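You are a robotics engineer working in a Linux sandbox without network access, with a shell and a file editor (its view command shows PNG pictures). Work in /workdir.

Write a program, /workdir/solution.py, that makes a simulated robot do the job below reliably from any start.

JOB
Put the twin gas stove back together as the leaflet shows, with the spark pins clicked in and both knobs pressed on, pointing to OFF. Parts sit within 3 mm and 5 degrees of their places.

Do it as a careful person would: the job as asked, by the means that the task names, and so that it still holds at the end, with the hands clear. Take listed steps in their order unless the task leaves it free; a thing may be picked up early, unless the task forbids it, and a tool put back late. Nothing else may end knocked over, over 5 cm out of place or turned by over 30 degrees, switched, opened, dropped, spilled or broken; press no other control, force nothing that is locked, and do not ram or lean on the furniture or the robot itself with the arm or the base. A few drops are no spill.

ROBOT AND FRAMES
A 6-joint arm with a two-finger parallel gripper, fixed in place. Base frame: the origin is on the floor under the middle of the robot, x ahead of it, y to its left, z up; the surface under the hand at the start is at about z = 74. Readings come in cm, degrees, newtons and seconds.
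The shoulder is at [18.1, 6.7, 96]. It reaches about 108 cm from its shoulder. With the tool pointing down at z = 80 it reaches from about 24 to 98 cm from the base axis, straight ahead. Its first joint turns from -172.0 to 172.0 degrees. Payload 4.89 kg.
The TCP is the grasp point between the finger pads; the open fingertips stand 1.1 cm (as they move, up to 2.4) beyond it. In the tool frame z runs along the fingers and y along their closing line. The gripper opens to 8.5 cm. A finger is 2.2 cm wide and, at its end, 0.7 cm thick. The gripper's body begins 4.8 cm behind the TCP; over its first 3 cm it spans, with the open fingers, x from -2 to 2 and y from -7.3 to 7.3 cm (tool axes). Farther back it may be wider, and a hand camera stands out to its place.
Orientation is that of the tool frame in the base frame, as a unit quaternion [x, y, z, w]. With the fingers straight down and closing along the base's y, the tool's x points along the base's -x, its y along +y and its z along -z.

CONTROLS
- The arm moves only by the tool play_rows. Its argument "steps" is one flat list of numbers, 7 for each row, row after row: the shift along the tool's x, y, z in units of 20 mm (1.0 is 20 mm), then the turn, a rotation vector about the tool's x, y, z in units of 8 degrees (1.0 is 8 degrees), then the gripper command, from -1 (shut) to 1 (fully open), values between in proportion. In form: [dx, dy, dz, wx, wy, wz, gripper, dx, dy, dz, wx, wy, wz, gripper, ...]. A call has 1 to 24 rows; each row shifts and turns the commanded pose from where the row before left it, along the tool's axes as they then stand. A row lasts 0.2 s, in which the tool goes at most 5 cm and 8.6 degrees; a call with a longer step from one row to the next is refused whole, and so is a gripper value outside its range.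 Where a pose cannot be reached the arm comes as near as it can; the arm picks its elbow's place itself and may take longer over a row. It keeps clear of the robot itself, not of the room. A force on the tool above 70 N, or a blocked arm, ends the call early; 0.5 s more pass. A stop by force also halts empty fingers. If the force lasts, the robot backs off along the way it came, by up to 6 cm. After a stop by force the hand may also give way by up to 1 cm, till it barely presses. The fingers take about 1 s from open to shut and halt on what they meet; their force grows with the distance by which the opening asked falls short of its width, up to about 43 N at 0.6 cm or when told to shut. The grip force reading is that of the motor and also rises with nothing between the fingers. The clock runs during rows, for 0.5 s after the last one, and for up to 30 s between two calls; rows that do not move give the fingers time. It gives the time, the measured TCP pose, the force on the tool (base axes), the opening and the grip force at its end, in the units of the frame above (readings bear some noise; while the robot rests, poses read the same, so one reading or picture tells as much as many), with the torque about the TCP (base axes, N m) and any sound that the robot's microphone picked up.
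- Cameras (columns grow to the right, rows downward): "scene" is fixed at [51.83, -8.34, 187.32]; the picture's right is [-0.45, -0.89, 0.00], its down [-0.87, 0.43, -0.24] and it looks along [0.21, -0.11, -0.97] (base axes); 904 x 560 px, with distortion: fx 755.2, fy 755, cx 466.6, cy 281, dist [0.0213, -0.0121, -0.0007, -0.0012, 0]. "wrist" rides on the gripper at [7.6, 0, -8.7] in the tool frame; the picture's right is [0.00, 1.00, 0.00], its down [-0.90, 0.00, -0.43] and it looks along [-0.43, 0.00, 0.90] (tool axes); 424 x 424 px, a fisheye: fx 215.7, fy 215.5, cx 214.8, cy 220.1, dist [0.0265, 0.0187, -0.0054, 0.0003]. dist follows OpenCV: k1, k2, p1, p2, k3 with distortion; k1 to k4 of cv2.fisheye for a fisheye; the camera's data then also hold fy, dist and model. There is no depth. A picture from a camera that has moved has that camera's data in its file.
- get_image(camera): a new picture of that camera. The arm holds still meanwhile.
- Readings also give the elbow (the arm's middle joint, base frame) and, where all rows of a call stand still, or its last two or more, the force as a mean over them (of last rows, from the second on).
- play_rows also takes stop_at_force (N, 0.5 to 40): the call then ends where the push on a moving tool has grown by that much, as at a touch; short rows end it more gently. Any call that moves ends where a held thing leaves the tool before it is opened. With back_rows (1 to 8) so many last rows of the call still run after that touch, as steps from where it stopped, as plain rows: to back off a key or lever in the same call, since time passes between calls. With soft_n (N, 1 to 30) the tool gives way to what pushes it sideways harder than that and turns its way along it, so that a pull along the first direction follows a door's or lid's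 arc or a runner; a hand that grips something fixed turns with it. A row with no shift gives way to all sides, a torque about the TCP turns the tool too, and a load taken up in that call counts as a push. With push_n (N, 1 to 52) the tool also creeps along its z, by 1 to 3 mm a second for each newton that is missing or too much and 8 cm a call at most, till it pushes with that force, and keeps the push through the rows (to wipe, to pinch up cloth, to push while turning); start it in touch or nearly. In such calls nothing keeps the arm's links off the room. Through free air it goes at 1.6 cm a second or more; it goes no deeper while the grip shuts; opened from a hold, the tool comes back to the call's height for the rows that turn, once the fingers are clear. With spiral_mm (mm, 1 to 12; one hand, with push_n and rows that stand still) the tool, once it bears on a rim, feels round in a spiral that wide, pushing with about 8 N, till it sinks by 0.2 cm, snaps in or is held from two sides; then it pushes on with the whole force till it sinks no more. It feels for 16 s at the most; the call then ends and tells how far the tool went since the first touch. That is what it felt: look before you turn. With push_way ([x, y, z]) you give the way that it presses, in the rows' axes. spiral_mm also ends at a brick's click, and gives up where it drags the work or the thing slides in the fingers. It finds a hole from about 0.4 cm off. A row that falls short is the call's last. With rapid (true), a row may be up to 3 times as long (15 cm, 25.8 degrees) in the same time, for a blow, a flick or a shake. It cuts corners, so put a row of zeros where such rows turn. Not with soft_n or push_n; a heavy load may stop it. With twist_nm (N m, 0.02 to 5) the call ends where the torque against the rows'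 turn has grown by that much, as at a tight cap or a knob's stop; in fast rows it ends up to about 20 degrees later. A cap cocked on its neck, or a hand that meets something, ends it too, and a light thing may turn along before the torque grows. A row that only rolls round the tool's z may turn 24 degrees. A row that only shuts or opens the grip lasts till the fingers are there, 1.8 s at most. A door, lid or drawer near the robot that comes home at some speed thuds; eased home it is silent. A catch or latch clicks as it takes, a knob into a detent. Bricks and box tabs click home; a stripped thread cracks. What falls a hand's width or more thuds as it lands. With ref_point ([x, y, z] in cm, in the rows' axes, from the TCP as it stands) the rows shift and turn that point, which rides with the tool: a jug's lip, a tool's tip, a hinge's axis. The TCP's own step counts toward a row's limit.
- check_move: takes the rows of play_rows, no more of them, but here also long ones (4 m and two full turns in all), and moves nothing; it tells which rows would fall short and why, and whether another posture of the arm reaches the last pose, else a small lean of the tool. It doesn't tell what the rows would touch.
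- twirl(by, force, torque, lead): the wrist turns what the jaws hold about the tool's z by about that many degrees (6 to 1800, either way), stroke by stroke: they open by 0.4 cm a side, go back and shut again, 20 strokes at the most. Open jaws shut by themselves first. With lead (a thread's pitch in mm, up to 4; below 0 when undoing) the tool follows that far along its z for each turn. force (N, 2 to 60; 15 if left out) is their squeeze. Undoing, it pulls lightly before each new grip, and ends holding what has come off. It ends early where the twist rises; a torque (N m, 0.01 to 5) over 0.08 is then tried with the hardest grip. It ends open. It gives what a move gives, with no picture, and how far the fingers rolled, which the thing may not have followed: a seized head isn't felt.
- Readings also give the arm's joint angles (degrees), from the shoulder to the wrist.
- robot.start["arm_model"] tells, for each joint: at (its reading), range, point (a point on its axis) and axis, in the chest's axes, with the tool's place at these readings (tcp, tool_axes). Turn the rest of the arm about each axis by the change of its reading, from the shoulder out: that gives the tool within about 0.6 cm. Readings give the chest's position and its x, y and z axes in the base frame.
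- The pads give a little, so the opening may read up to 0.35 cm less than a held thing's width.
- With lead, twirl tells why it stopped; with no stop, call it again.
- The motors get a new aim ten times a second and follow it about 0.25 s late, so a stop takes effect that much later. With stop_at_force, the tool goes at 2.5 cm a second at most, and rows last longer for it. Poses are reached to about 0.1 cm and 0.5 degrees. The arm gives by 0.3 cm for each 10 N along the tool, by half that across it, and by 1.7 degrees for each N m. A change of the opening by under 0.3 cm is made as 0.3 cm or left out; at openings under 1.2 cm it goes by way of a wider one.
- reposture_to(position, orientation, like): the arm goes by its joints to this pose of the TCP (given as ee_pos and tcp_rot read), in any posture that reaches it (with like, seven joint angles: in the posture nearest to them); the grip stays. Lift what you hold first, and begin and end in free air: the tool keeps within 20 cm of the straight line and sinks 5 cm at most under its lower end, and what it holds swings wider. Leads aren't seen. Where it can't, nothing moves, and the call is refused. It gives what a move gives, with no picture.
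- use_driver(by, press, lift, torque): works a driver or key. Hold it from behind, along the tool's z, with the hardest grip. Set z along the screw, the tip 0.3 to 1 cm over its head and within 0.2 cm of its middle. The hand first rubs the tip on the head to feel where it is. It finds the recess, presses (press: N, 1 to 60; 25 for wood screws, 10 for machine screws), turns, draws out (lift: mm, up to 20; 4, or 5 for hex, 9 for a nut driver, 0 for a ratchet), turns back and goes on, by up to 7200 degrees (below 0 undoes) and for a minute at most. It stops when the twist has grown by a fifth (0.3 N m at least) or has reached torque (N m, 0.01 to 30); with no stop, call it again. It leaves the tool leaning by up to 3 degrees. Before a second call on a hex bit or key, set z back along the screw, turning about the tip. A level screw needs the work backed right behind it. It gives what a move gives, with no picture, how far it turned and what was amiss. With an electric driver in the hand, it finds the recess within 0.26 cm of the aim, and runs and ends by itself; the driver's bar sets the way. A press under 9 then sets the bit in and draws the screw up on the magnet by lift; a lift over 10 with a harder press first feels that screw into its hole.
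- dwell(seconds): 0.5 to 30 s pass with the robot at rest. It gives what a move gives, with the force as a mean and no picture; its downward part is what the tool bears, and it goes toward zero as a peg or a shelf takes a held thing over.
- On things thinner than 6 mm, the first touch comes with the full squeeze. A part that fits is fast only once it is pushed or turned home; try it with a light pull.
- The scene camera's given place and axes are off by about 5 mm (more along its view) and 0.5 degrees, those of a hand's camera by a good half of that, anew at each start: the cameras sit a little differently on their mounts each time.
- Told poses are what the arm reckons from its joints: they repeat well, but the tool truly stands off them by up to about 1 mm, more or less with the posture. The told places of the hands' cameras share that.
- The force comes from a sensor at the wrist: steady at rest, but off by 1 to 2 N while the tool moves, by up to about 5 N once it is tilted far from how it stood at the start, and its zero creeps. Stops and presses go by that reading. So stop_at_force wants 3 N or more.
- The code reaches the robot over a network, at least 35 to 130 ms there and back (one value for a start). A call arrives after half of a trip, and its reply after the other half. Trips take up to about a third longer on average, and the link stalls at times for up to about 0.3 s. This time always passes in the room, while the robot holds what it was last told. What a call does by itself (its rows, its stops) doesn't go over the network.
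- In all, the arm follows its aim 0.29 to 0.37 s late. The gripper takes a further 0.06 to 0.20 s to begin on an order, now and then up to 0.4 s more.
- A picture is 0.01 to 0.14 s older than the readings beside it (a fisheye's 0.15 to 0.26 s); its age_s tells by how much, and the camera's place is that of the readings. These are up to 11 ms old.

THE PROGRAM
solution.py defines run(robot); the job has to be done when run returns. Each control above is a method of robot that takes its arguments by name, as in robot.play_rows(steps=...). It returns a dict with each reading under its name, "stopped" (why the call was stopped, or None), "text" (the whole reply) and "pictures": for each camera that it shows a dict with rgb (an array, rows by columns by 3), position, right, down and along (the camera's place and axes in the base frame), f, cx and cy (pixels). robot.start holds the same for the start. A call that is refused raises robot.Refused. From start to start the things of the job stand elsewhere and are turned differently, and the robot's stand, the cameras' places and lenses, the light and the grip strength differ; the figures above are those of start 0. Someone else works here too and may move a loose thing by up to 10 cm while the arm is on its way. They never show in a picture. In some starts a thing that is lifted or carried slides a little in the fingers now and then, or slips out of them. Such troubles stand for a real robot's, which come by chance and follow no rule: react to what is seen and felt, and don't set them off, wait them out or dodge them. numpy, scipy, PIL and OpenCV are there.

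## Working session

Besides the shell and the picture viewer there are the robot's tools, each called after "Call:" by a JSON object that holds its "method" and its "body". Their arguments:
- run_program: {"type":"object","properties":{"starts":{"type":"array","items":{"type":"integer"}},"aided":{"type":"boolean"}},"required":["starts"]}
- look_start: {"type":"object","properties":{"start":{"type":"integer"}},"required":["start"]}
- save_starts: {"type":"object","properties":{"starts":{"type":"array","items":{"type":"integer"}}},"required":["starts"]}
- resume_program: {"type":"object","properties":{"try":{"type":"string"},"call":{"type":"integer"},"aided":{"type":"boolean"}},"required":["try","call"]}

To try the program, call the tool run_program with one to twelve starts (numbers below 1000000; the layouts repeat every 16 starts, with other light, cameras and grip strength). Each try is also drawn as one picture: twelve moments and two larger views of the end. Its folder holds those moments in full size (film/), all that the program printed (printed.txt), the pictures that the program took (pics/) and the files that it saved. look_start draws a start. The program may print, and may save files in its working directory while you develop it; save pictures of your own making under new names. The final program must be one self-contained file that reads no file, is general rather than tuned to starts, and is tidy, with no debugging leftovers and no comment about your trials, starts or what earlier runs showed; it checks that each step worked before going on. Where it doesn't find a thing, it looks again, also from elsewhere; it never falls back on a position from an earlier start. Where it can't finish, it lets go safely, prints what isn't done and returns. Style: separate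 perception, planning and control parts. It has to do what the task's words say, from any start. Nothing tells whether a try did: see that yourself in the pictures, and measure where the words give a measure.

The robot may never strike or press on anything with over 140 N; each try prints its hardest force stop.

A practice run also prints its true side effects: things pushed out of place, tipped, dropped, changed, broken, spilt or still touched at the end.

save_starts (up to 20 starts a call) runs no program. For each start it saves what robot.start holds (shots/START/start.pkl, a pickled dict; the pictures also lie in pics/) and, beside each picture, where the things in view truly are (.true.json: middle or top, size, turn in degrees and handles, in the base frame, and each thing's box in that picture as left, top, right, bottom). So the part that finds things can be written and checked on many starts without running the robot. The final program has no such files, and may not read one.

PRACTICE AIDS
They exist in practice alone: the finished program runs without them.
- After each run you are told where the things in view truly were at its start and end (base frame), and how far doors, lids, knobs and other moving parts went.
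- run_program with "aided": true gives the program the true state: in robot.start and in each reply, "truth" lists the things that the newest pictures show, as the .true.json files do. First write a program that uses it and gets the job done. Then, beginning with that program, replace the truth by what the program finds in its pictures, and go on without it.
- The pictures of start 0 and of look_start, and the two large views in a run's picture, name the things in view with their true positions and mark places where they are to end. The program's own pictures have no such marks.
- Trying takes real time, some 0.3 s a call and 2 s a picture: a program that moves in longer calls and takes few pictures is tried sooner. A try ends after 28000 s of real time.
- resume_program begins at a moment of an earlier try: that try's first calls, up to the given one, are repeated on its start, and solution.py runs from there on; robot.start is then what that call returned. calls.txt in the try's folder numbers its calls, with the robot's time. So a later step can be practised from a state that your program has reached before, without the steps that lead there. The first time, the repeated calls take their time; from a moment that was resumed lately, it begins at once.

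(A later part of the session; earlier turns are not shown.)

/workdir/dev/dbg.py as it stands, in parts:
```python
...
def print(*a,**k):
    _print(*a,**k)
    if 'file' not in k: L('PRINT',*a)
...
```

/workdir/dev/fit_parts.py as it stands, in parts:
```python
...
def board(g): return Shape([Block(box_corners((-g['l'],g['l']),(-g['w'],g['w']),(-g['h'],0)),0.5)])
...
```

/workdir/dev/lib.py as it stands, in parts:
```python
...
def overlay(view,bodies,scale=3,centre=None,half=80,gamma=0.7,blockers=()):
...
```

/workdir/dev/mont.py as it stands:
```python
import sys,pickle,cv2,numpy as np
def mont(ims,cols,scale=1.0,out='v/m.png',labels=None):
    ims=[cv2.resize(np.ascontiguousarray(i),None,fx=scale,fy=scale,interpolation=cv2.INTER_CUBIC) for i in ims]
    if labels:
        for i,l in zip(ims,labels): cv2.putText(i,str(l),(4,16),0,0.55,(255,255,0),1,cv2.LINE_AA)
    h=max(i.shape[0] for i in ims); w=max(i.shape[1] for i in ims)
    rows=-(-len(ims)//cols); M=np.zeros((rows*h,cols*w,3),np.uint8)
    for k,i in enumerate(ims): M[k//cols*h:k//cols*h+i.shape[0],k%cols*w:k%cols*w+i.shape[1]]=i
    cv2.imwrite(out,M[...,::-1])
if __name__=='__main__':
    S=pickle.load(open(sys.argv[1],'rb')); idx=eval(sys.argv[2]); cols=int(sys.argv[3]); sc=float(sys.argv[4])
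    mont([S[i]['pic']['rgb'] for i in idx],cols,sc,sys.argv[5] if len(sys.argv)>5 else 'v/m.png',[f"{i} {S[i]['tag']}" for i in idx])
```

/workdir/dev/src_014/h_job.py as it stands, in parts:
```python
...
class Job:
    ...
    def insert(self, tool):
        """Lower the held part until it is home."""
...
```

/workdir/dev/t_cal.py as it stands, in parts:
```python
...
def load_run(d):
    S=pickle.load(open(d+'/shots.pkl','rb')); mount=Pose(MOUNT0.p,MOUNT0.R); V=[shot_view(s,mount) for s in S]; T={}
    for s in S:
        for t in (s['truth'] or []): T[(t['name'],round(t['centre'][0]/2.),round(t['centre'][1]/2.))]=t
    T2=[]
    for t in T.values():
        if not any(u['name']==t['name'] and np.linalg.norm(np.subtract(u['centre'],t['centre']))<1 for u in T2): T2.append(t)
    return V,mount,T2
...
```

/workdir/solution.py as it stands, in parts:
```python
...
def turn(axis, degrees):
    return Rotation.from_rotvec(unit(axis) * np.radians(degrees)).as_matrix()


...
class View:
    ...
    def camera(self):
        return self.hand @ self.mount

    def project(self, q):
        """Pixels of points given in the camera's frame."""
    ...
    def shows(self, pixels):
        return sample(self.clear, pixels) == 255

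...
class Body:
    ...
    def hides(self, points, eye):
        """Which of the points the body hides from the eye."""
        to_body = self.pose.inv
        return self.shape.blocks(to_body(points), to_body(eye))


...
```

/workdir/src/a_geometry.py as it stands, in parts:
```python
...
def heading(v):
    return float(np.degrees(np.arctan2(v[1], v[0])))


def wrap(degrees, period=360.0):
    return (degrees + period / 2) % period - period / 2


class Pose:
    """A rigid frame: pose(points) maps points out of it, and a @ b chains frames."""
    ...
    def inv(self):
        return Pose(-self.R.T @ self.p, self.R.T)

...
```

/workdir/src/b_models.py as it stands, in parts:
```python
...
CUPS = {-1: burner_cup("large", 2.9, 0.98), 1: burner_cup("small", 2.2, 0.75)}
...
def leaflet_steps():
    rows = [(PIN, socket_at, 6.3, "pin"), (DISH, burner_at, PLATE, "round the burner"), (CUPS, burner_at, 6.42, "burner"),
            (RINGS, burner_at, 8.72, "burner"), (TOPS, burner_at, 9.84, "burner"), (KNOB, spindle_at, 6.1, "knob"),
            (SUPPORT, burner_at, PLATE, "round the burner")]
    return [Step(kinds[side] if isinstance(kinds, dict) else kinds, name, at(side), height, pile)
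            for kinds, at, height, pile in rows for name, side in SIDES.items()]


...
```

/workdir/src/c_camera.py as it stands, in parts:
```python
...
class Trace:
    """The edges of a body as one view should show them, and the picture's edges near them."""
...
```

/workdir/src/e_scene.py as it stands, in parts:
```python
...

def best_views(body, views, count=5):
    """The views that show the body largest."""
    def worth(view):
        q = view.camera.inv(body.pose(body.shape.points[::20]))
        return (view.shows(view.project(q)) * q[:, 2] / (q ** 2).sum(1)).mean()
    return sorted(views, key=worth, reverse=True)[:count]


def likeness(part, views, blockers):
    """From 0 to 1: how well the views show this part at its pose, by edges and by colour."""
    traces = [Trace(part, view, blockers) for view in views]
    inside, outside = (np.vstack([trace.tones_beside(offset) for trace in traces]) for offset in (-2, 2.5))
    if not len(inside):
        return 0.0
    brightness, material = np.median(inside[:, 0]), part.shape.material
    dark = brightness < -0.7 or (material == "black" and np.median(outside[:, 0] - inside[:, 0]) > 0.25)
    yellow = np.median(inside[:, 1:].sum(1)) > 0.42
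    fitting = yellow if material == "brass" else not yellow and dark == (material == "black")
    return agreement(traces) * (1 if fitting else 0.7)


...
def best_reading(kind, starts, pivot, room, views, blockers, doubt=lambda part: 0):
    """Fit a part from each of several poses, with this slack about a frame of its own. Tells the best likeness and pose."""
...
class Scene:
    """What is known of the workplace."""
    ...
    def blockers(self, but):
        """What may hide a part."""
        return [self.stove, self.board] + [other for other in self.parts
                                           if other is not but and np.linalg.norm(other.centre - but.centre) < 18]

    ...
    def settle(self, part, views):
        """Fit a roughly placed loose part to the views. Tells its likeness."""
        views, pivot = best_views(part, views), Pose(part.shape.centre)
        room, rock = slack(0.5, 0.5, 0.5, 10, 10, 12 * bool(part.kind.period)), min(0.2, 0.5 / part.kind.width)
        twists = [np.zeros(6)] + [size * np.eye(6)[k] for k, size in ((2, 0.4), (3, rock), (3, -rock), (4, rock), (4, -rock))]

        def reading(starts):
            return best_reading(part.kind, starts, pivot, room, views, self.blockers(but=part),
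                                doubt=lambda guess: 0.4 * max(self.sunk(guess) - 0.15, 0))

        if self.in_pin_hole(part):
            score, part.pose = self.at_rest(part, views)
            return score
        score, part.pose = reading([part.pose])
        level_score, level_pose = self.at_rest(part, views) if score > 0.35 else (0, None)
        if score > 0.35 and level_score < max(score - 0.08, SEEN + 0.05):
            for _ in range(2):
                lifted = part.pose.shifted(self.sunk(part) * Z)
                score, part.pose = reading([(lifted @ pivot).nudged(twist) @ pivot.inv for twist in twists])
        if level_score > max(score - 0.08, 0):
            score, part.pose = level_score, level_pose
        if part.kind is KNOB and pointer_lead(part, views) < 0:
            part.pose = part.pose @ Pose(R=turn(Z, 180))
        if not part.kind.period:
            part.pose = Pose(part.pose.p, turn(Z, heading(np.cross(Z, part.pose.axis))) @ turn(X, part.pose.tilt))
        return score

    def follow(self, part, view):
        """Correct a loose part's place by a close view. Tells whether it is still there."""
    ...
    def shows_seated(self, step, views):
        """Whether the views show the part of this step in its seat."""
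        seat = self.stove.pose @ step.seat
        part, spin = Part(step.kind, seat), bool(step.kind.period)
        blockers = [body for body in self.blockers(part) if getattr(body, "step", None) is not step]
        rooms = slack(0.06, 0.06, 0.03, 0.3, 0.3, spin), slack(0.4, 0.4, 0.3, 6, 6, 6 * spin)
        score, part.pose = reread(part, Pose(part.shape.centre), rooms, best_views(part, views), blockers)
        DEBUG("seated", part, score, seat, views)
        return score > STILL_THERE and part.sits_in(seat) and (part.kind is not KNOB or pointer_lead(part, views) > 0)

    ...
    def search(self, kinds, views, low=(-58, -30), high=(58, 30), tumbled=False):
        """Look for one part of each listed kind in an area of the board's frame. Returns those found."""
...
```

```bash
cd /workdir; wc -l src/*.py; cat > dev/t_scene.py <<'E'
from t_cal import *
SC={}
def _dbg(tag,*a):
    if tag=='sight': SC[id(a[0])]=(a[1],a[0])
import lib; lib.DEBUG=_dbg
def load(d):
    V,mount,T=load_run(d); c=pickle.load(open(d+'/cal.pkl','rb')); mount.p,mount.R=c[0],c[1]
    sc=Scene(Pose(c[2],c[3])); sc.board.pose=Pose(c[4]+[0,0,.04],c[5]); return V,T,sc,mount
if __name__=='__main__':
  for d in sorted(glob.glob('runs/01[12]_*'))[int(sys.argv[1])::int(sys.argv[2])]:
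    V,T,sc,mount=load(d); t=time.time(); SC.clear()
    F=sc.search([s.kind for s in leaflet_steps()],V); line=''; worst=0
    for p in sorted(F,key=lambda p:p.kind.name):
        near=min(T,key=lambda t:np.linalg.norm(p.centre-t['centre'])); e=np.linalg.norm(p.centre-near['centre']); worst=max(worst,e)
        n=p.kind.name.split(); s=SC[id(p)][0]; y=wrap(heading(p.pose.R[:,0])-near['yaw'],p.kind.period) if p.kind.period else 0
        if near['name']!=p.kind.name or s<.62 or e>.2 or abs(p.pose.tilt-near['tilt'])>2.5 or abs(y)>3:
            line+=f" {n[0][0]}{n[-1][0]}{'' if near['name']==p.kind.name else '!!!'} {s:.2f} e{e:.2f} t{p.pose.tilt:.0f}/{near['tilt']} y{y:.0f} |"
    false=sorted([(round(s,2),p.kind.name) for s,p in SC.values() if not any(t['name']==p.kind.name and np.linalg.norm(p.centre-t['centre'])<1.5 for t in T)])[-2:]
    print(d[-2:],f'{time.time()-t:.0f}s',len(F),line,'false',[(float(a),b) for a,b in false],flush=True)
    pickle.dump([(p.kind.name,p.pose.p,p.pose.R) for p in F],open(d+'/parts.pkl','wb'))
E
(python dev/t_scene.py 0 2 > v/m1.txt 2>&1 & python dev/t_scene.py 1 2 > v/m2.txt 2>&1; wait); cat v/m1.txt v/m2.txt
```

```text
  250 src/a_geometry.py
  191 src/b_models.py
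  198 src/c_camera.py
   82 src/d_search.py
  296 src/e_scene.py
  232 src/f_plan.py
  102 src/g_control.py
  299 src/h_job.py
 1650 total
16 22s 14  lc 0.61 e0.01 t1/0 y0 | false [(0.33, 'spark pin'), (0.38, 'small burner cup')]
19 22s 14  lc 0.60 e0.03 t1/0 y0 | false [(0.44, 'spark pin'), (0.58, 'spark pin')]
21 24s 14  lc 0.61 e0.11 t1/0 y0 | sk 0.70 e0.22 t29/31 y3 | false [(0.52, 'spark pin'), (0.53, 'small burner top')]
23 20s 14  ps 0.86 e0.23 t0/0 y-0 | false [(0.37, 'small burner top'), (0.43, 'large burner cup')]
26 22s 14  false [(0.45, 'spark pin'), (0.46, 'spark pin')]
28 22s 14  false [(0.51, 'spark pin'), (0.51, 'spark pin')]
30 22s 14  false [(0.4, 'spark pin'), (0.42, 'small burner cup')]
17 23s 14  false [(0.43, 'small burner cup'), (0.47, 'spark pin')]
20 23s 14  false [(0.41, 'spark pin'), (0.42, 'small burner cup')]
22 23s 14  false [(0.41, 'spark pin'), (0.46, 'spark pin')]
25 24s 14  lc 0.58 e0.05 t0/0 y0 | sc!!! 0.66 e12.85 t49/0 y0 | sk 0.63 e0.24 t32/33 y-2 | false [(0.43, 'small burner top'), (0.66, 'small burner cup')]
27 21s 14  false [(0.43, 'small burner top'), (0.46, 'spark pin')]
29 21s 14  lc 0.60 e0.19 t0/0 y0 | false [(0.47, 'small burner top'), (0.48, 'spark pin')]
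31 21s 14  false [(0.43, 'spark pin'), (0.51, 'spark pin')]
```

```bash
cd /workdir; cat > dev/t_x.py <<'E'
from t_scene import *
d='runs/012_start25'; V,T,sc,mount=load(d)
F=sc.search([CUPS[1]],V)
for s,p in sorted(SC.values(),key=lambda r:-r[0])[:4]: print(f'{s:.2f}',sc.board.pose.inv(p.centre),p.pose.tilt)
p=F[0]; W=best_views(p,V)
print([(round(Trace(p,v,sc.blockers(p)).in_sight,2),round(Trace(p,v,sc.blockers(p)).weight.sum(),1)) for v in W])
mont([overlay(v,[p],3,p.centre,55,blockers=sc.blockers(p)) for v in W],5,1,'v/a.png')
E
rm -f v/a.png; python dev/t_x.py
```

```text
0.66 [ 3.7  18.15  0.44] 48.69138653103016
0.65 [24.47 -2.95  1.43] 0.0001620618913188485
0.50 [24.12 -3.02  1.47] 30.07809115428756
0.37 [-24.48  -4.38   1.67] 24.11492482343476
[(np.float64(0.0), np.float64(0.0)), (np.float64(0.0), np.float64(0.0)), (np.float64(0.53), np.float64(36.9)), (np.float64(0.36), np.float64(26.4)), (np.float64(0.0), np.float64(0.0))]
```

View /workdir/v/a.png

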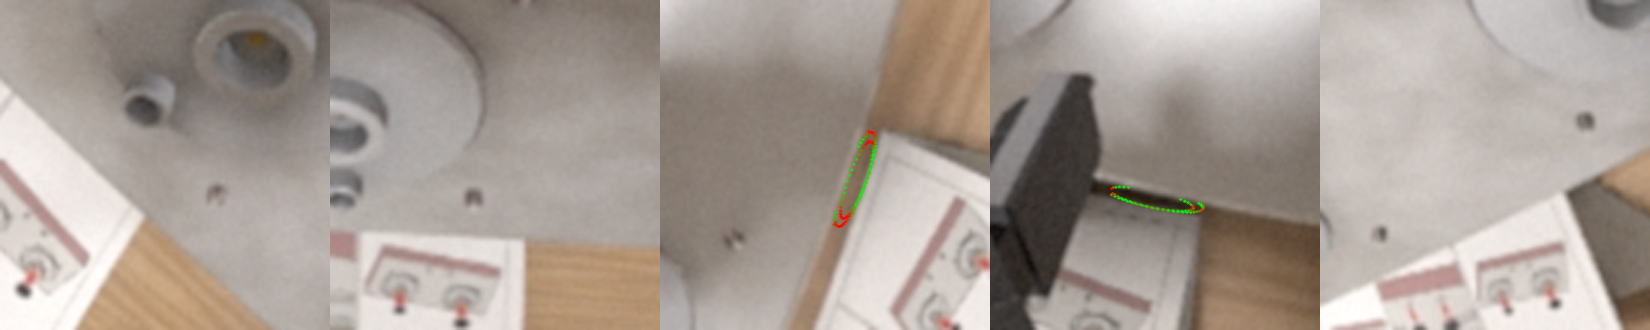

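```bash
cd /workdir; cat > dev/ed.py <<'E'
class F:
    def __init__(s,p): s.p='/workdir/'+p; s.s=open(s.p).read()
    def rep(s,a,b,n=1):
        assert s.s.count(a)==n,(s.s.count(a),a); s.s=s.s.replace(a,b); s.save(); return s
    def between(s,a,b,new):
        i=s.s.index(a); j=s.s.index(b,i) if b else len(s.s); s.s=s.s[:i]+new+s.s[j:]; s.save(); return s
    def save(s): open(s.p,'w').write(s.s)
E
python - <<'E'
import sys; sys.path.insert(0,'dev')
from ed import F
f=F('src/e_scene.py')
f.between("def best_views","def likeness",'''def best_views(body, views, blockers, count=5):
    """The views that show most of the body."""
    points = body.pose(body.shape.points[::len(body.shape.points) // 16])

    def worth(view):
        q = view.camera.inv(points)
        shown = view.shows(view.project(q))
        for other in blockers:
            shown[shown] = ~other.hides(points[shown], view.camera.p)
        return (shown * q[:, 2] / (q ** 2).sum(1)).mean()
    return sorted(views, key=worth, reverse=True)[:count]


''')
f.rep("views, pivot = best_views(part, views), Pose(part.shape.centre)","blockers = self.blockers(but=part)\n        views, pivot = best_views(part, views, blockers), Pose(part.shape.centre)")
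f.rep("return best_reading(part.kind, starts, pivot, room, views, self.blockers(but=part),\n","return best_reading(part.kind, starts, pivot, room, views, blockers,\n")
f.rep("""turn(X, part.pose.tilt))
        return score
""","""turn(X, part.pose.tilt))
        glimpsed = sum(Trace(part, view, blockers).in_sight for view in views)
        return score * min(0.5 + glimpsed / 4, 1) - 0.03 * (part.pose.tilt > 12)
""")
f.rep("best_views(part, views), blockers)","best_views(part, views, blockers), blockers)")
f.rep("return score\n        score, part.pose = reading([part.pose])","return score + 0.05\n        score, part.pose = reading([part.pose])")
E
(python dev/t_scene.py 0 2 > v/m1.txt 2>&1 & python dev/t_scene.py 1 2 > v/m2.txt 2>&1; wait); cat v/m1.txt v/m2.txt; cat src/*.py dev/dbg.py > solution.py
```

```text
16 20s 14  lc 0.61 e0.03 t0/0 y0 | false [(0.3, 'spark pin'), (0.36, 'small burner cup')]
19 22s 14  lc 0.62 e0.03 t1/0 y0 | false [(0.44, 'spark pin'), (0.55, 'spark pin')]
21 25s 14  sk 0.67 e0.22 t29/31 y3 | false [(0.52, 'small burner top'), (0.52, 'small burner top')]
23 21s 14  ps 0.86 e0.23 t0/0 y-0 | false [(0.43, 'spark pin'), (0.55, 'spark pin')]
26 23s 14  false [(0.43, 'spark pin'), (0.46, 'spark pin')]
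28 22s 14  false [(0.51, 'spark pin'), (0.51, 'spark pin')]
30 21s 14  false [(0.36, 'small burner cup'), (0.4, 'spark pin')]
17 22s 14  false [(0.37, 'spark pin'), (0.47, 'spark pin')]
20 22s 14  false [(0.46, 'spark pin'), (0.48, 'spark pin')]
22 26s 14  false [(0.37, 'spark pin'), (0.45, 'spark pin')]
25 25s 14  lc 0.58 e0.04 t2/0 y0 | sk 0.60 e0.24 t32/33 y-2 | false [(0.39, 'small burner top'), (0.4, 'small burner top')]
27 21s 14  false [(0.43, 'small burner top'), (0.46, 'spark pin')]
29 24s 14  lc 0.65 e0.20 t1/0 y0 | false [(0.44, 'small burner top'), (0.45, 'spark pin')]
31 21s 14  false [(0.39, 'small burner cup'), (0.48, 'spark pin')]
```

Call:
{"method": "run_program", "body": {"starts": [37,39,41,42,43,44], "aided": true}}

```text
start 37: the program ran to its end; ended at 938 s after 410 calls; force stops 0; side effects: none; picture: runs/016_start37/film.png
truly, at the start (base frame, cm): drip dish middle [96.5, 22.0, 75.7], turned 70.0 degrees; large burner cup middle [88.7, 5.3, 76.5], turned -135.0 degrees; large flame ring middle [82.4, 10.3, 75.9], turned -135.0 degrees; large burner top middle [78.1, 3.2, 75.9], turned -135.0 degrees; pan support middle [113.3, 4.5, 77.9], turned 178.0 degrees; drip dish middle [41.4, -37.5, 75.7], turned -43.0 degrees; small burner cup middle [55.2, -30.4, 76.5], turned -135.0 degrees; small flame ring middle [47.0, -20.1, 75.9], turned -9.0 degrees; small burner top middle [60.9, -3.7, 75.5], turned 31.0 degrees; pan support middle [56.0, -45.4, 78.2], turned -135.0 degrees; stove knob middle [72.6, 8.0, 75.9], turned 74.0 degrees; spark pin middle [65.3, -9.0, 77.0], turned -135.0 degrees; stove knob middle [68.3, 3.8, 75.9], turned -82.0 degrees
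truly, at the end (base frame, cm): drip dish middle [87.7, -13.4, 81.5], turned -1.0 degrees; large burner cup middle [87.7, -13.4, 82.9], turned -149.0 degrees; large flame ring middle [87.8, -13.5, 84.6], turned 166.0 degrees; large burner top middle [87.7, -13.5, 85.7], turned -131.0 degrees; pan support middle [113.3, 4.6, 77.9], turned 178.0 degrees; drip dish middle [72.9, -28.4, 81.5], turned -36.0 degrees; small burner cup middle [72.9, -28.2, 82.9], turned -45.0 degrees; small flame ring middle [72.9, -28.3, 84.6], turned 15.0 degrees; small burner top middle [72.9, -28.3, 85.7], turned 42.0 degrees; pan support middle [87.8, -13.4, 84.0], turned -45.0 degrees; stove knob middle [70.4, -16.4, 82.3], turned -135.0 degrees; spark pin middle [75.5, -30.9, 83.3], turned -153.0 degrees; stove knob middle [75.8, -11.0, 82.3], turned -135.0 degrees; twin stove middle [78.5, -19.8, 78.7], turned -135.0 degrees; gas stove board middle [74.6, -15.2, 75.2], turned -135.0 degrees; gas stove leaflet middle [78.9, -53.1, 87.3], turned -135.0 degrees
large burner cup on the left: the large burner cup is not between the fingers
pan support on the right: no grasp was found for the pan support
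pan support on the right: no grasp was found for the pan support
pan support on the right: no grasp was found for the pan support
pan support on the right: no grasp was found for the pan support
pan support on the right: no grasp was found for the pan support
pan support on the right: no grasp was found for the pan support
pan support on the right: no grasp was found for the pan support
pan support on the right: no grasp was found for the pan support
pan support on the right: no grasp was found for the pan support
pan support on the right: no grasp was found for the pan support
Stopped: gave up on the pan support on the right.
Not done: pan support on the right
calls 410 pics 136 cpu 107

start 39: the program ran to its end; ended at 1927 s after 765 calls; force stops 0; side effects: none; picture: runs/016_start39/film.png
truly, at the start (base frame, cm): drip dish middle [89.1, 24.8, 75.6], turned -143.0 degrees; large burner cup middle [85.8, 2.9, 76.5], turned 158.0 degrees; large flame ring middle [76.4, 11.7, 75.9], turned -14.0 degrees; large burner top middle [69.9, 4.5, 75.9], turned 147.0 degrees; pan support middle [102.7, 7.4, 78.2], turned 31.0 degrees; drip dish middle [35.0, -34.3, 75.7], turned -135.0 degrees; small burner cup middle [48.1, -30.4, 76.5], turned -135.0 degrees; small flame ring middle [65.4, -2.6, 75.9], turned -95.0 degrees; small burner top middle [49.1, -18.7, 75.9], turned -135.0 degrees; pan support middle [48.9, -45.4, 78.2], turned -135.0 degrees; spark pin middle [61.3, -5.9, 77.0], turned -135.0 degrees; stove knob middle [46.4, -10.9, 75.8], turned -94.0 degrees; spark pin middle [58.2, -9.0, 77.0], turned -135.0 degrees; stove knob middle [52.7, -14.6, 76.2], turned 40.0 degrees
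truly, at the end (base frame, cm): drip dish middle [80.6, -13.4, 81.5], turned -141.0 degrees; large burner cup middle [80.6, -13.5, 82.9], turned 109.0 degrees; large flame ring middle [80.6, -13.5, 84.6], turned -39.0 degrees; large burner top middle [80.6, -13.5, 85.7], turned 139.0 degrees; pan support middle [102.7, 7.4, 78.2], turned 31.0 degrees; drip dish middle [65.7, -28.3, 81.5], turned -132.0 degrees; small burner cup middle [65.8, -28.3, 82.9], turned -54.0 degrees; small flame ring middle [65.8, -28.3, 84.6], turned -135.0 degrees; small burner top middle [49.1, -18.7, 75.9], turned -135.0 degrees; pan support middle [48.9, -45.4, 78.2], turned -135.0 degrees; spark pin middle [83.2, -16.1, 83.3], turned -172.0 degrees; stove knob middle [46.4, -10.9, 75.8], turned -94.0 degrees; spark pin middle [68.4, -30.9, 83.3], turned -145.0 degrees; stove knob middle [52.7, -14.6, 76.2], turned 40.0 degrees; twin stove middle [71.4, -19.8, 78.7], turned -135.0 degrees; gas stove board middle [67.5, -15.2, 75.2], turned -135.0 degrees
large burner top on the left: the large burner top does not sit right
Out of its seat: large flame ring on the left
large flame ring on the left: no loose large flame ring was found
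large flame ring on the left: no loose large flame ring was found
large flame ring on the left: no loose large flame ring was found
large flame ring on the left: no loose large flame ring was found
large flame ring on the left: no loose large flame ring was found
Out of its seat: large burner cup on the left
large burner cup on the left: no loose large burner cup was found
large burner cup on the left: no loose large burner cup was found
large burner cup on the left: no loose large burner cup was found
large burner cup on the left: no loose large burner cup was found
large burner cup on the left: no loose large burner cup was found
large burner cup on the left: no loose large burner cup was found
large burner cup on the left: no loose large burner cup was found
large burner cup on the left: no loose large burner cup was found
large burner cup on the left: no loose large burner cup was found
large burner cup on the left: no loose large burner cup was found
Stopped: gave up on the large burner cup on the left.
Not done: large burner cup on the left, large flame ring on the left, large burner top on the left, small burner top on the right, stove knob on the left, stove knob on the right, pan support on the left, pan support on the right
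calls 765 pics 316 cpu 424

start 41: the program ran to its end; ended at 690 s after 310 calls; force stops 0; side effects: none; picture: runs/016_start41/film.png
truly, at the start (base frame, cm): drip dish middle [92.2, 6.5, 75.7], turned -37.0 degrees; large burner cup middle [85.2, -5.3, 76.5], turned -135.0 degrees; large flame ring middle [78.8, -0.4, 75.9], turned -135.0 degrees; large burner top middle [71.1, -3.3, 75.9], turned 153.0 degrees; pan support middle [103.5, -10.3, 78.2], turned -81.0 degrees; drip dish middle [35.4, -43.3, 75.7], turned 52.0 degrees; small burner cup middle [51.6, -41.0, 76.5], turned -135.0 degrees; small flame ring middle [48.6, -22.8, 75.5], turned -157.0 degrees; small burner top middle [61.3, -10.3, 75.4], turned 56.0 degrees; pan support middle [49.6, -57.7, 78.2], turned -32.0 degrees; spark pin middle [64.8, -16.5, 77.0], turned -135.0 degrees; stove knob middle [69.4, -12.6, 76.2], turned -135.0 degrees; spark pin middle [61.7, -19.6, 77.0], turned -135.0 degrees; stove knob middle [56.7, -15.1, 75.9], turned 143.0 degrees
truly, at the end (base frame, cm): drip dish middle [84.2, -24.0, 81.5], turned -59.0 degrees; large burner cup middle [84.2, -24.1, 82.9], turned -73.0 degrees; large flame ring middle [84.2, -24.1, 84.6], turned -153.0 degrees; large burner top middle [84.1, -24.0, 85.7], turned 139.0 degrees; pan support middle [84.1, -24.0, 84.0], turned -45.0 degrees; drip dish middle [69.2, -38.9, 81.5], turned 142.0 degrees; small burner cup middle [69.3, -38.9, 82.9], turned -47.0 degrees; small flame ring middle [69.4, -38.9, 84.6], turned -158.0 degrees; small burner top middle [69.4, -38.8, 85.7], turned 63.0 degrees; pan support middle [69.2, -39.0, 84.0], turned 45.0 degrees; stove knob middle [72.3,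 -21.7, 82.3], turned -135.0 degrees; spark pin middle [71.9, -41.5, 83.3], turned -146.0 degrees; stove knob middle [66.9, -27.0, 82.3], turned -135.0 degrees; twin stove middle [75.0, -30.4, 78.7], turned -135.0 degrees; gas stove board middle [71.1, -25.8, 75.2], turned -135.0 degrees; gas stove leaflet middle [77.6, -63.7, 87.3], turned -132.0 degrees
The stove is back together.
calls 310 pics 89 cpu 62

start 42: the program ran to its end; ended at 681 s after 310 calls; force stops 0; side effects: none; picture: runs/016_start42/film.png
truly, at the start (base frame, cm): drip dish middle [77.5, 21.3, 75.6], turned 172.0 degrees; large burner cup middle [74.0, 3.7, 76.5], turned -37.0 degrees; large flame ring middle [69.0, 10.9, 75.9], turned -138.0 degrees; large burner top middle [60.5, -0.4, 75.9], turned -135.0 degrees; pan support middle [93.5, -0.5, 78.1], turned -105.0 degrees; drip dish middle [19.8, -37.5, 75.7], turned 168.0 degrees; small burner cup middle [37.5, -33.9, 76.5], turned -135.0 degrees; small flame ring middle [29.6, -22.7, 75.9], turned -89.0 degrees; small burner top middle [34.9, -26.8, 75.9], turned -42.0 degrees; pan support middle [38.3, -48.9, 78.2], turned -135.0 degrees; spark pin middle [50.7, -9.4, 77.0], turned -135.0 degrees; stove knob middle [75.8, -4.0, 76.2], turned 122.0 degrees; spark pin middle [47.6, -12.5, 77.0], turned -135.0 degrees; stove knob middle [45.1, -6.8, 76.2], turned 8.0 degrees; twin stove middle [60.8, -23.3, 78.7], turned -135.0 degrees; gas stove board middle [56.9, -18.7, 75.2], turned -135.0 degrees
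truly, at the end (base frame, cm): drip dish middle [70.0, -17.0, 81.5], turned 156.0 degrees; large burner cup middle [70.0, -17.0, 82.9], turned -60.0 degrees; large flame ring middle [70.1, -17.0, 84.6], turned -172.0 degrees; large burner top middle [70.1, -16.9, 85.7], turned -138.0 degrees; pan support middle [70.0, -17.0, 84.0], turned -135.0 degrees; drip dish middle [55.1, -31.9, 81.5], turned 165.0 degrees; small burner cup middle [55.1, -31.8, 82.9], turned -62.0 degrees; small flame ring middle [55.2, -31.8, 84.6], turned -67.0 degrees; small burner top middle [55.2, -31.9, 85.7], turned -25.0 degrees; pan support middle [55.2, -31.8, 84.0], turned -135.0 degrees; stove knob middle [52.8, -19.9, 82.3], turned -135.0 degrees; spark pin middle [57.8, -34.4, 83.3], turned -155.0 degrees; stove knob middle [58.1, -14.6, 82.3], turned -135.0 degrees; twin stove middle [60.8, -23.3, 78.7], turned -135.0 degrees; gas stove board middle [56.9, -18.7, 75.2], turned -135.0 degrees; gas stove leaflet middle [74.1, -47.2, 87.3], turned -144.0 degrees
The stove is back together.
calls 310 pics 89 cpu 61

start 43: the program ran to its end; ended at 723 s after 326 calls; force stops 0; side effects: none; picture: runs/016_start43/film.png
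truly, at the start (base frame, cm): drip dish middle [81.6, -0.8, 75.7], turned -47.0 degrees; large burner cup middle [78.1, -12.4, 76.5], turned -135.0 degrees; large flame ring middle [71.8, -7.4, 75.9], turned -135.0 degrees; large burner top middle [62.0, -9.5, 75.5], turned -116.0 degrees; pan support middle [97.4, -18.7, 78.2], turned 163.0 degrees; drip dish middle [30.5, -53.6, 75.7], turned -149.0 degrees; small burner cup middle [44.5, -48.1, 76.5], turned -135.0 degrees; small flame ring middle [33.8, -37.8, 75.5], turned -89.0 degrees; small burner top middle [43.6, -35.4, 75.9], turned -167.0 degrees; pan support middle [45.4, -63.1, 78.2], turned -135.0 degrees; spark pin middle [57.8, -23.5, 77.0], turned -135.0 degrees; stove knob middle [56.2, -17.5, 76.2], turned 110.0 degrees; spark pin middle [54.7, -26.7, 77.0], turned -135.0 degrees; stove knob middle [50.3, -24.3, 76.2], turned -95.0 degrees
truly, at the end (base frame, cm): drip dish middle [77.1, -31.1, 81.5], turned -112.0 degrees; large burner cup middle [77.0, -31.1, 82.9], turned -83.0 degrees; large flame ring middle [77.1, -31.2, 84.6], turned -140.0 degrees; large burner top middle [77.1, -31.2, 85.7], turned -101.0 degrees; pan support middle [77.0, -31.1, 84.0], turned 135.0 degrees; drip dish middle [62.2, -45.9, 81.5], turned -162.0 degrees; small burner cup middle [62.3, -46.0, 82.9], turned -54.0 degrees; small flame ring middle [62.2, -46.0, 84.6], turned -90.0 degrees; small burner top middle [62.2, -46.1, 85.7], turned -161.0 degrees; pan support middle [62.2, -46.0, 84.0], turned -135.0 degrees; stove knob middle [65.2, -28.7, 82.3], turned -135.0 degrees; spark pin middle [64.8, -48.6, 83.3], turned -138.0 degrees; stove knob middle [59.8, -34.1, 82.3], turned -135.0 degrees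; twin stove middle [67.9, -37.5, 78.7], turned -135.0 degrees; gas stove board middle [64.0, -32.9, 75.2], turned -135.0 degrees; gas stove leaflet middle [82.4, -63.9, 87.3], turned -117.0 degrees
large burner cup on the left: the large burner top is not where it was
The stove is back together.
calls 326 pics 98 cpu 67

start 44: the program ran to its end; ended at 733 s after 340 calls; force stops 0; side effects: none; picture: runs/016_start44/film.png
truly, at the start (base frame, cm): drip dish middle [89.1, 14.3, 75.7], turned 51.0 degrees; large burner cup middle [80.5, 0.0, 76.5], turned -50.0 degrees; large flame ring middle [71.8, 6.7, 75.9], turned -135.0 degrees; large burner top middle [67.5, -0.4, 75.9], turned -135.0 degrees; pan support middle [101.8, -0.6, 78.0], turned 143.0 degrees; drip dish middle [31.5, -37.8, 75.7], turned -135.0 degrees; small burner cup middle [44.5, -33.9, 76.5], turned -135.0 degrees; small flame ring middle [33.9, -25.1, 75.9], turned -75.0 degrees; small burner top middle [53.4, -3.6, 75.3], turned 29.0 degrees; pan support middle [45.4, -48.9, 78.2], turned -135.0 degrees; spark pin middle [57.8, -9.4, 77.0], turned -135.0 degrees; stove knob middle [85.7, -5.9, 76.2], turned -104.0 degrees; stove knob middle [45.0, -12.1, 75.8], turned -146.0 degrees; gas stove leaflet middle [71.5, -55.8, 87.3], turned -140.0 degrees; twin stove middle [67.9, -23.3, 78.7], turned -135.0 degrees; gas stove board middle [64.0, -18.7, 75.2], turned -135.0 degrees
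truly, at the end (base frame, cm): drip dish middle [77.0, -17.0, 81.5], turned 52.0 degrees; large burner cup middle [77.1, -17.0, 82.9], turned -113.0 degrees; large flame ring middle [77.2, -17.0, 84.6], turned 162.0 degrees; large burner top middle [77.1, -16.9, 85.7], turned -132.0 degrees; pan support middle [77.0, -17.0, 84.0], turned 135.0 degrees; drip dish middle [62.2, -31.9, 81.5], turned -99.0 degrees; small burner cup middle [62.3, -31.8, 82.9], turned -43.0 degrees; small flame ring middle [62.3, -31.8, 84.6], turned -60.0 degrees; small burner top middle [62.2, -31.8, 85.7], turned 40.0 degrees; pan support middle [62.2, -31.8, 84.0], turned -44.0 degrees; stove knob middle [59.8, -19.9, 82.3], turned -135.0 degrees; spark pin middle [64.9, -34.4, 83.3], turned -145.0 degrees; stove knob middle [65.2, -14.6, 82.3], turned -135.0 degrees; twin stove middle [67.9, -23.3, 78.7], turned -135.0 degrees; gas stove board middle [64.0, -18.7, 75.2], turned -135.0 degrees; gas stove leaflet middle [71.5, -55.8, 87.3], turned -140.0 degrees
large flame ring on the left: the large flame ring is not between the fingers
small burner top on the right: the small burner top is not between the fingers
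The stove is back together.
calls 340 pics 101 cpu 71
```

```bash
cd /workdir; ls; ls runs | tail -30; wc -l src/*.py dev/dbg.py
```

```text
dev
pics
runs
shots
solution.py
src
start0
v
010_start8
011_start16
011_start17
012_start19
012_start20
012_start21
012_start22
012_start23
012_start25
012_start26
012_start27
012_start28
012_start29
012_start30
012_start31
013_start5
013_start8
014_start32
014_start33
014_start34
014_start35
014_start36
014_start38
015_start36
016_start37
016_start39
016_start41
016_start42
016_start43
016_start44
  250 src/a_geometry.py
  191 src/b_models.py
  198 src/c_camera.py
   82 src/d_search.py
  303 src/e_scene.py
  232 src/f_plan.py
  102 src/g_control.py
  299 src/h_job.py
   79 dev/dbg.py
 1736 total
```

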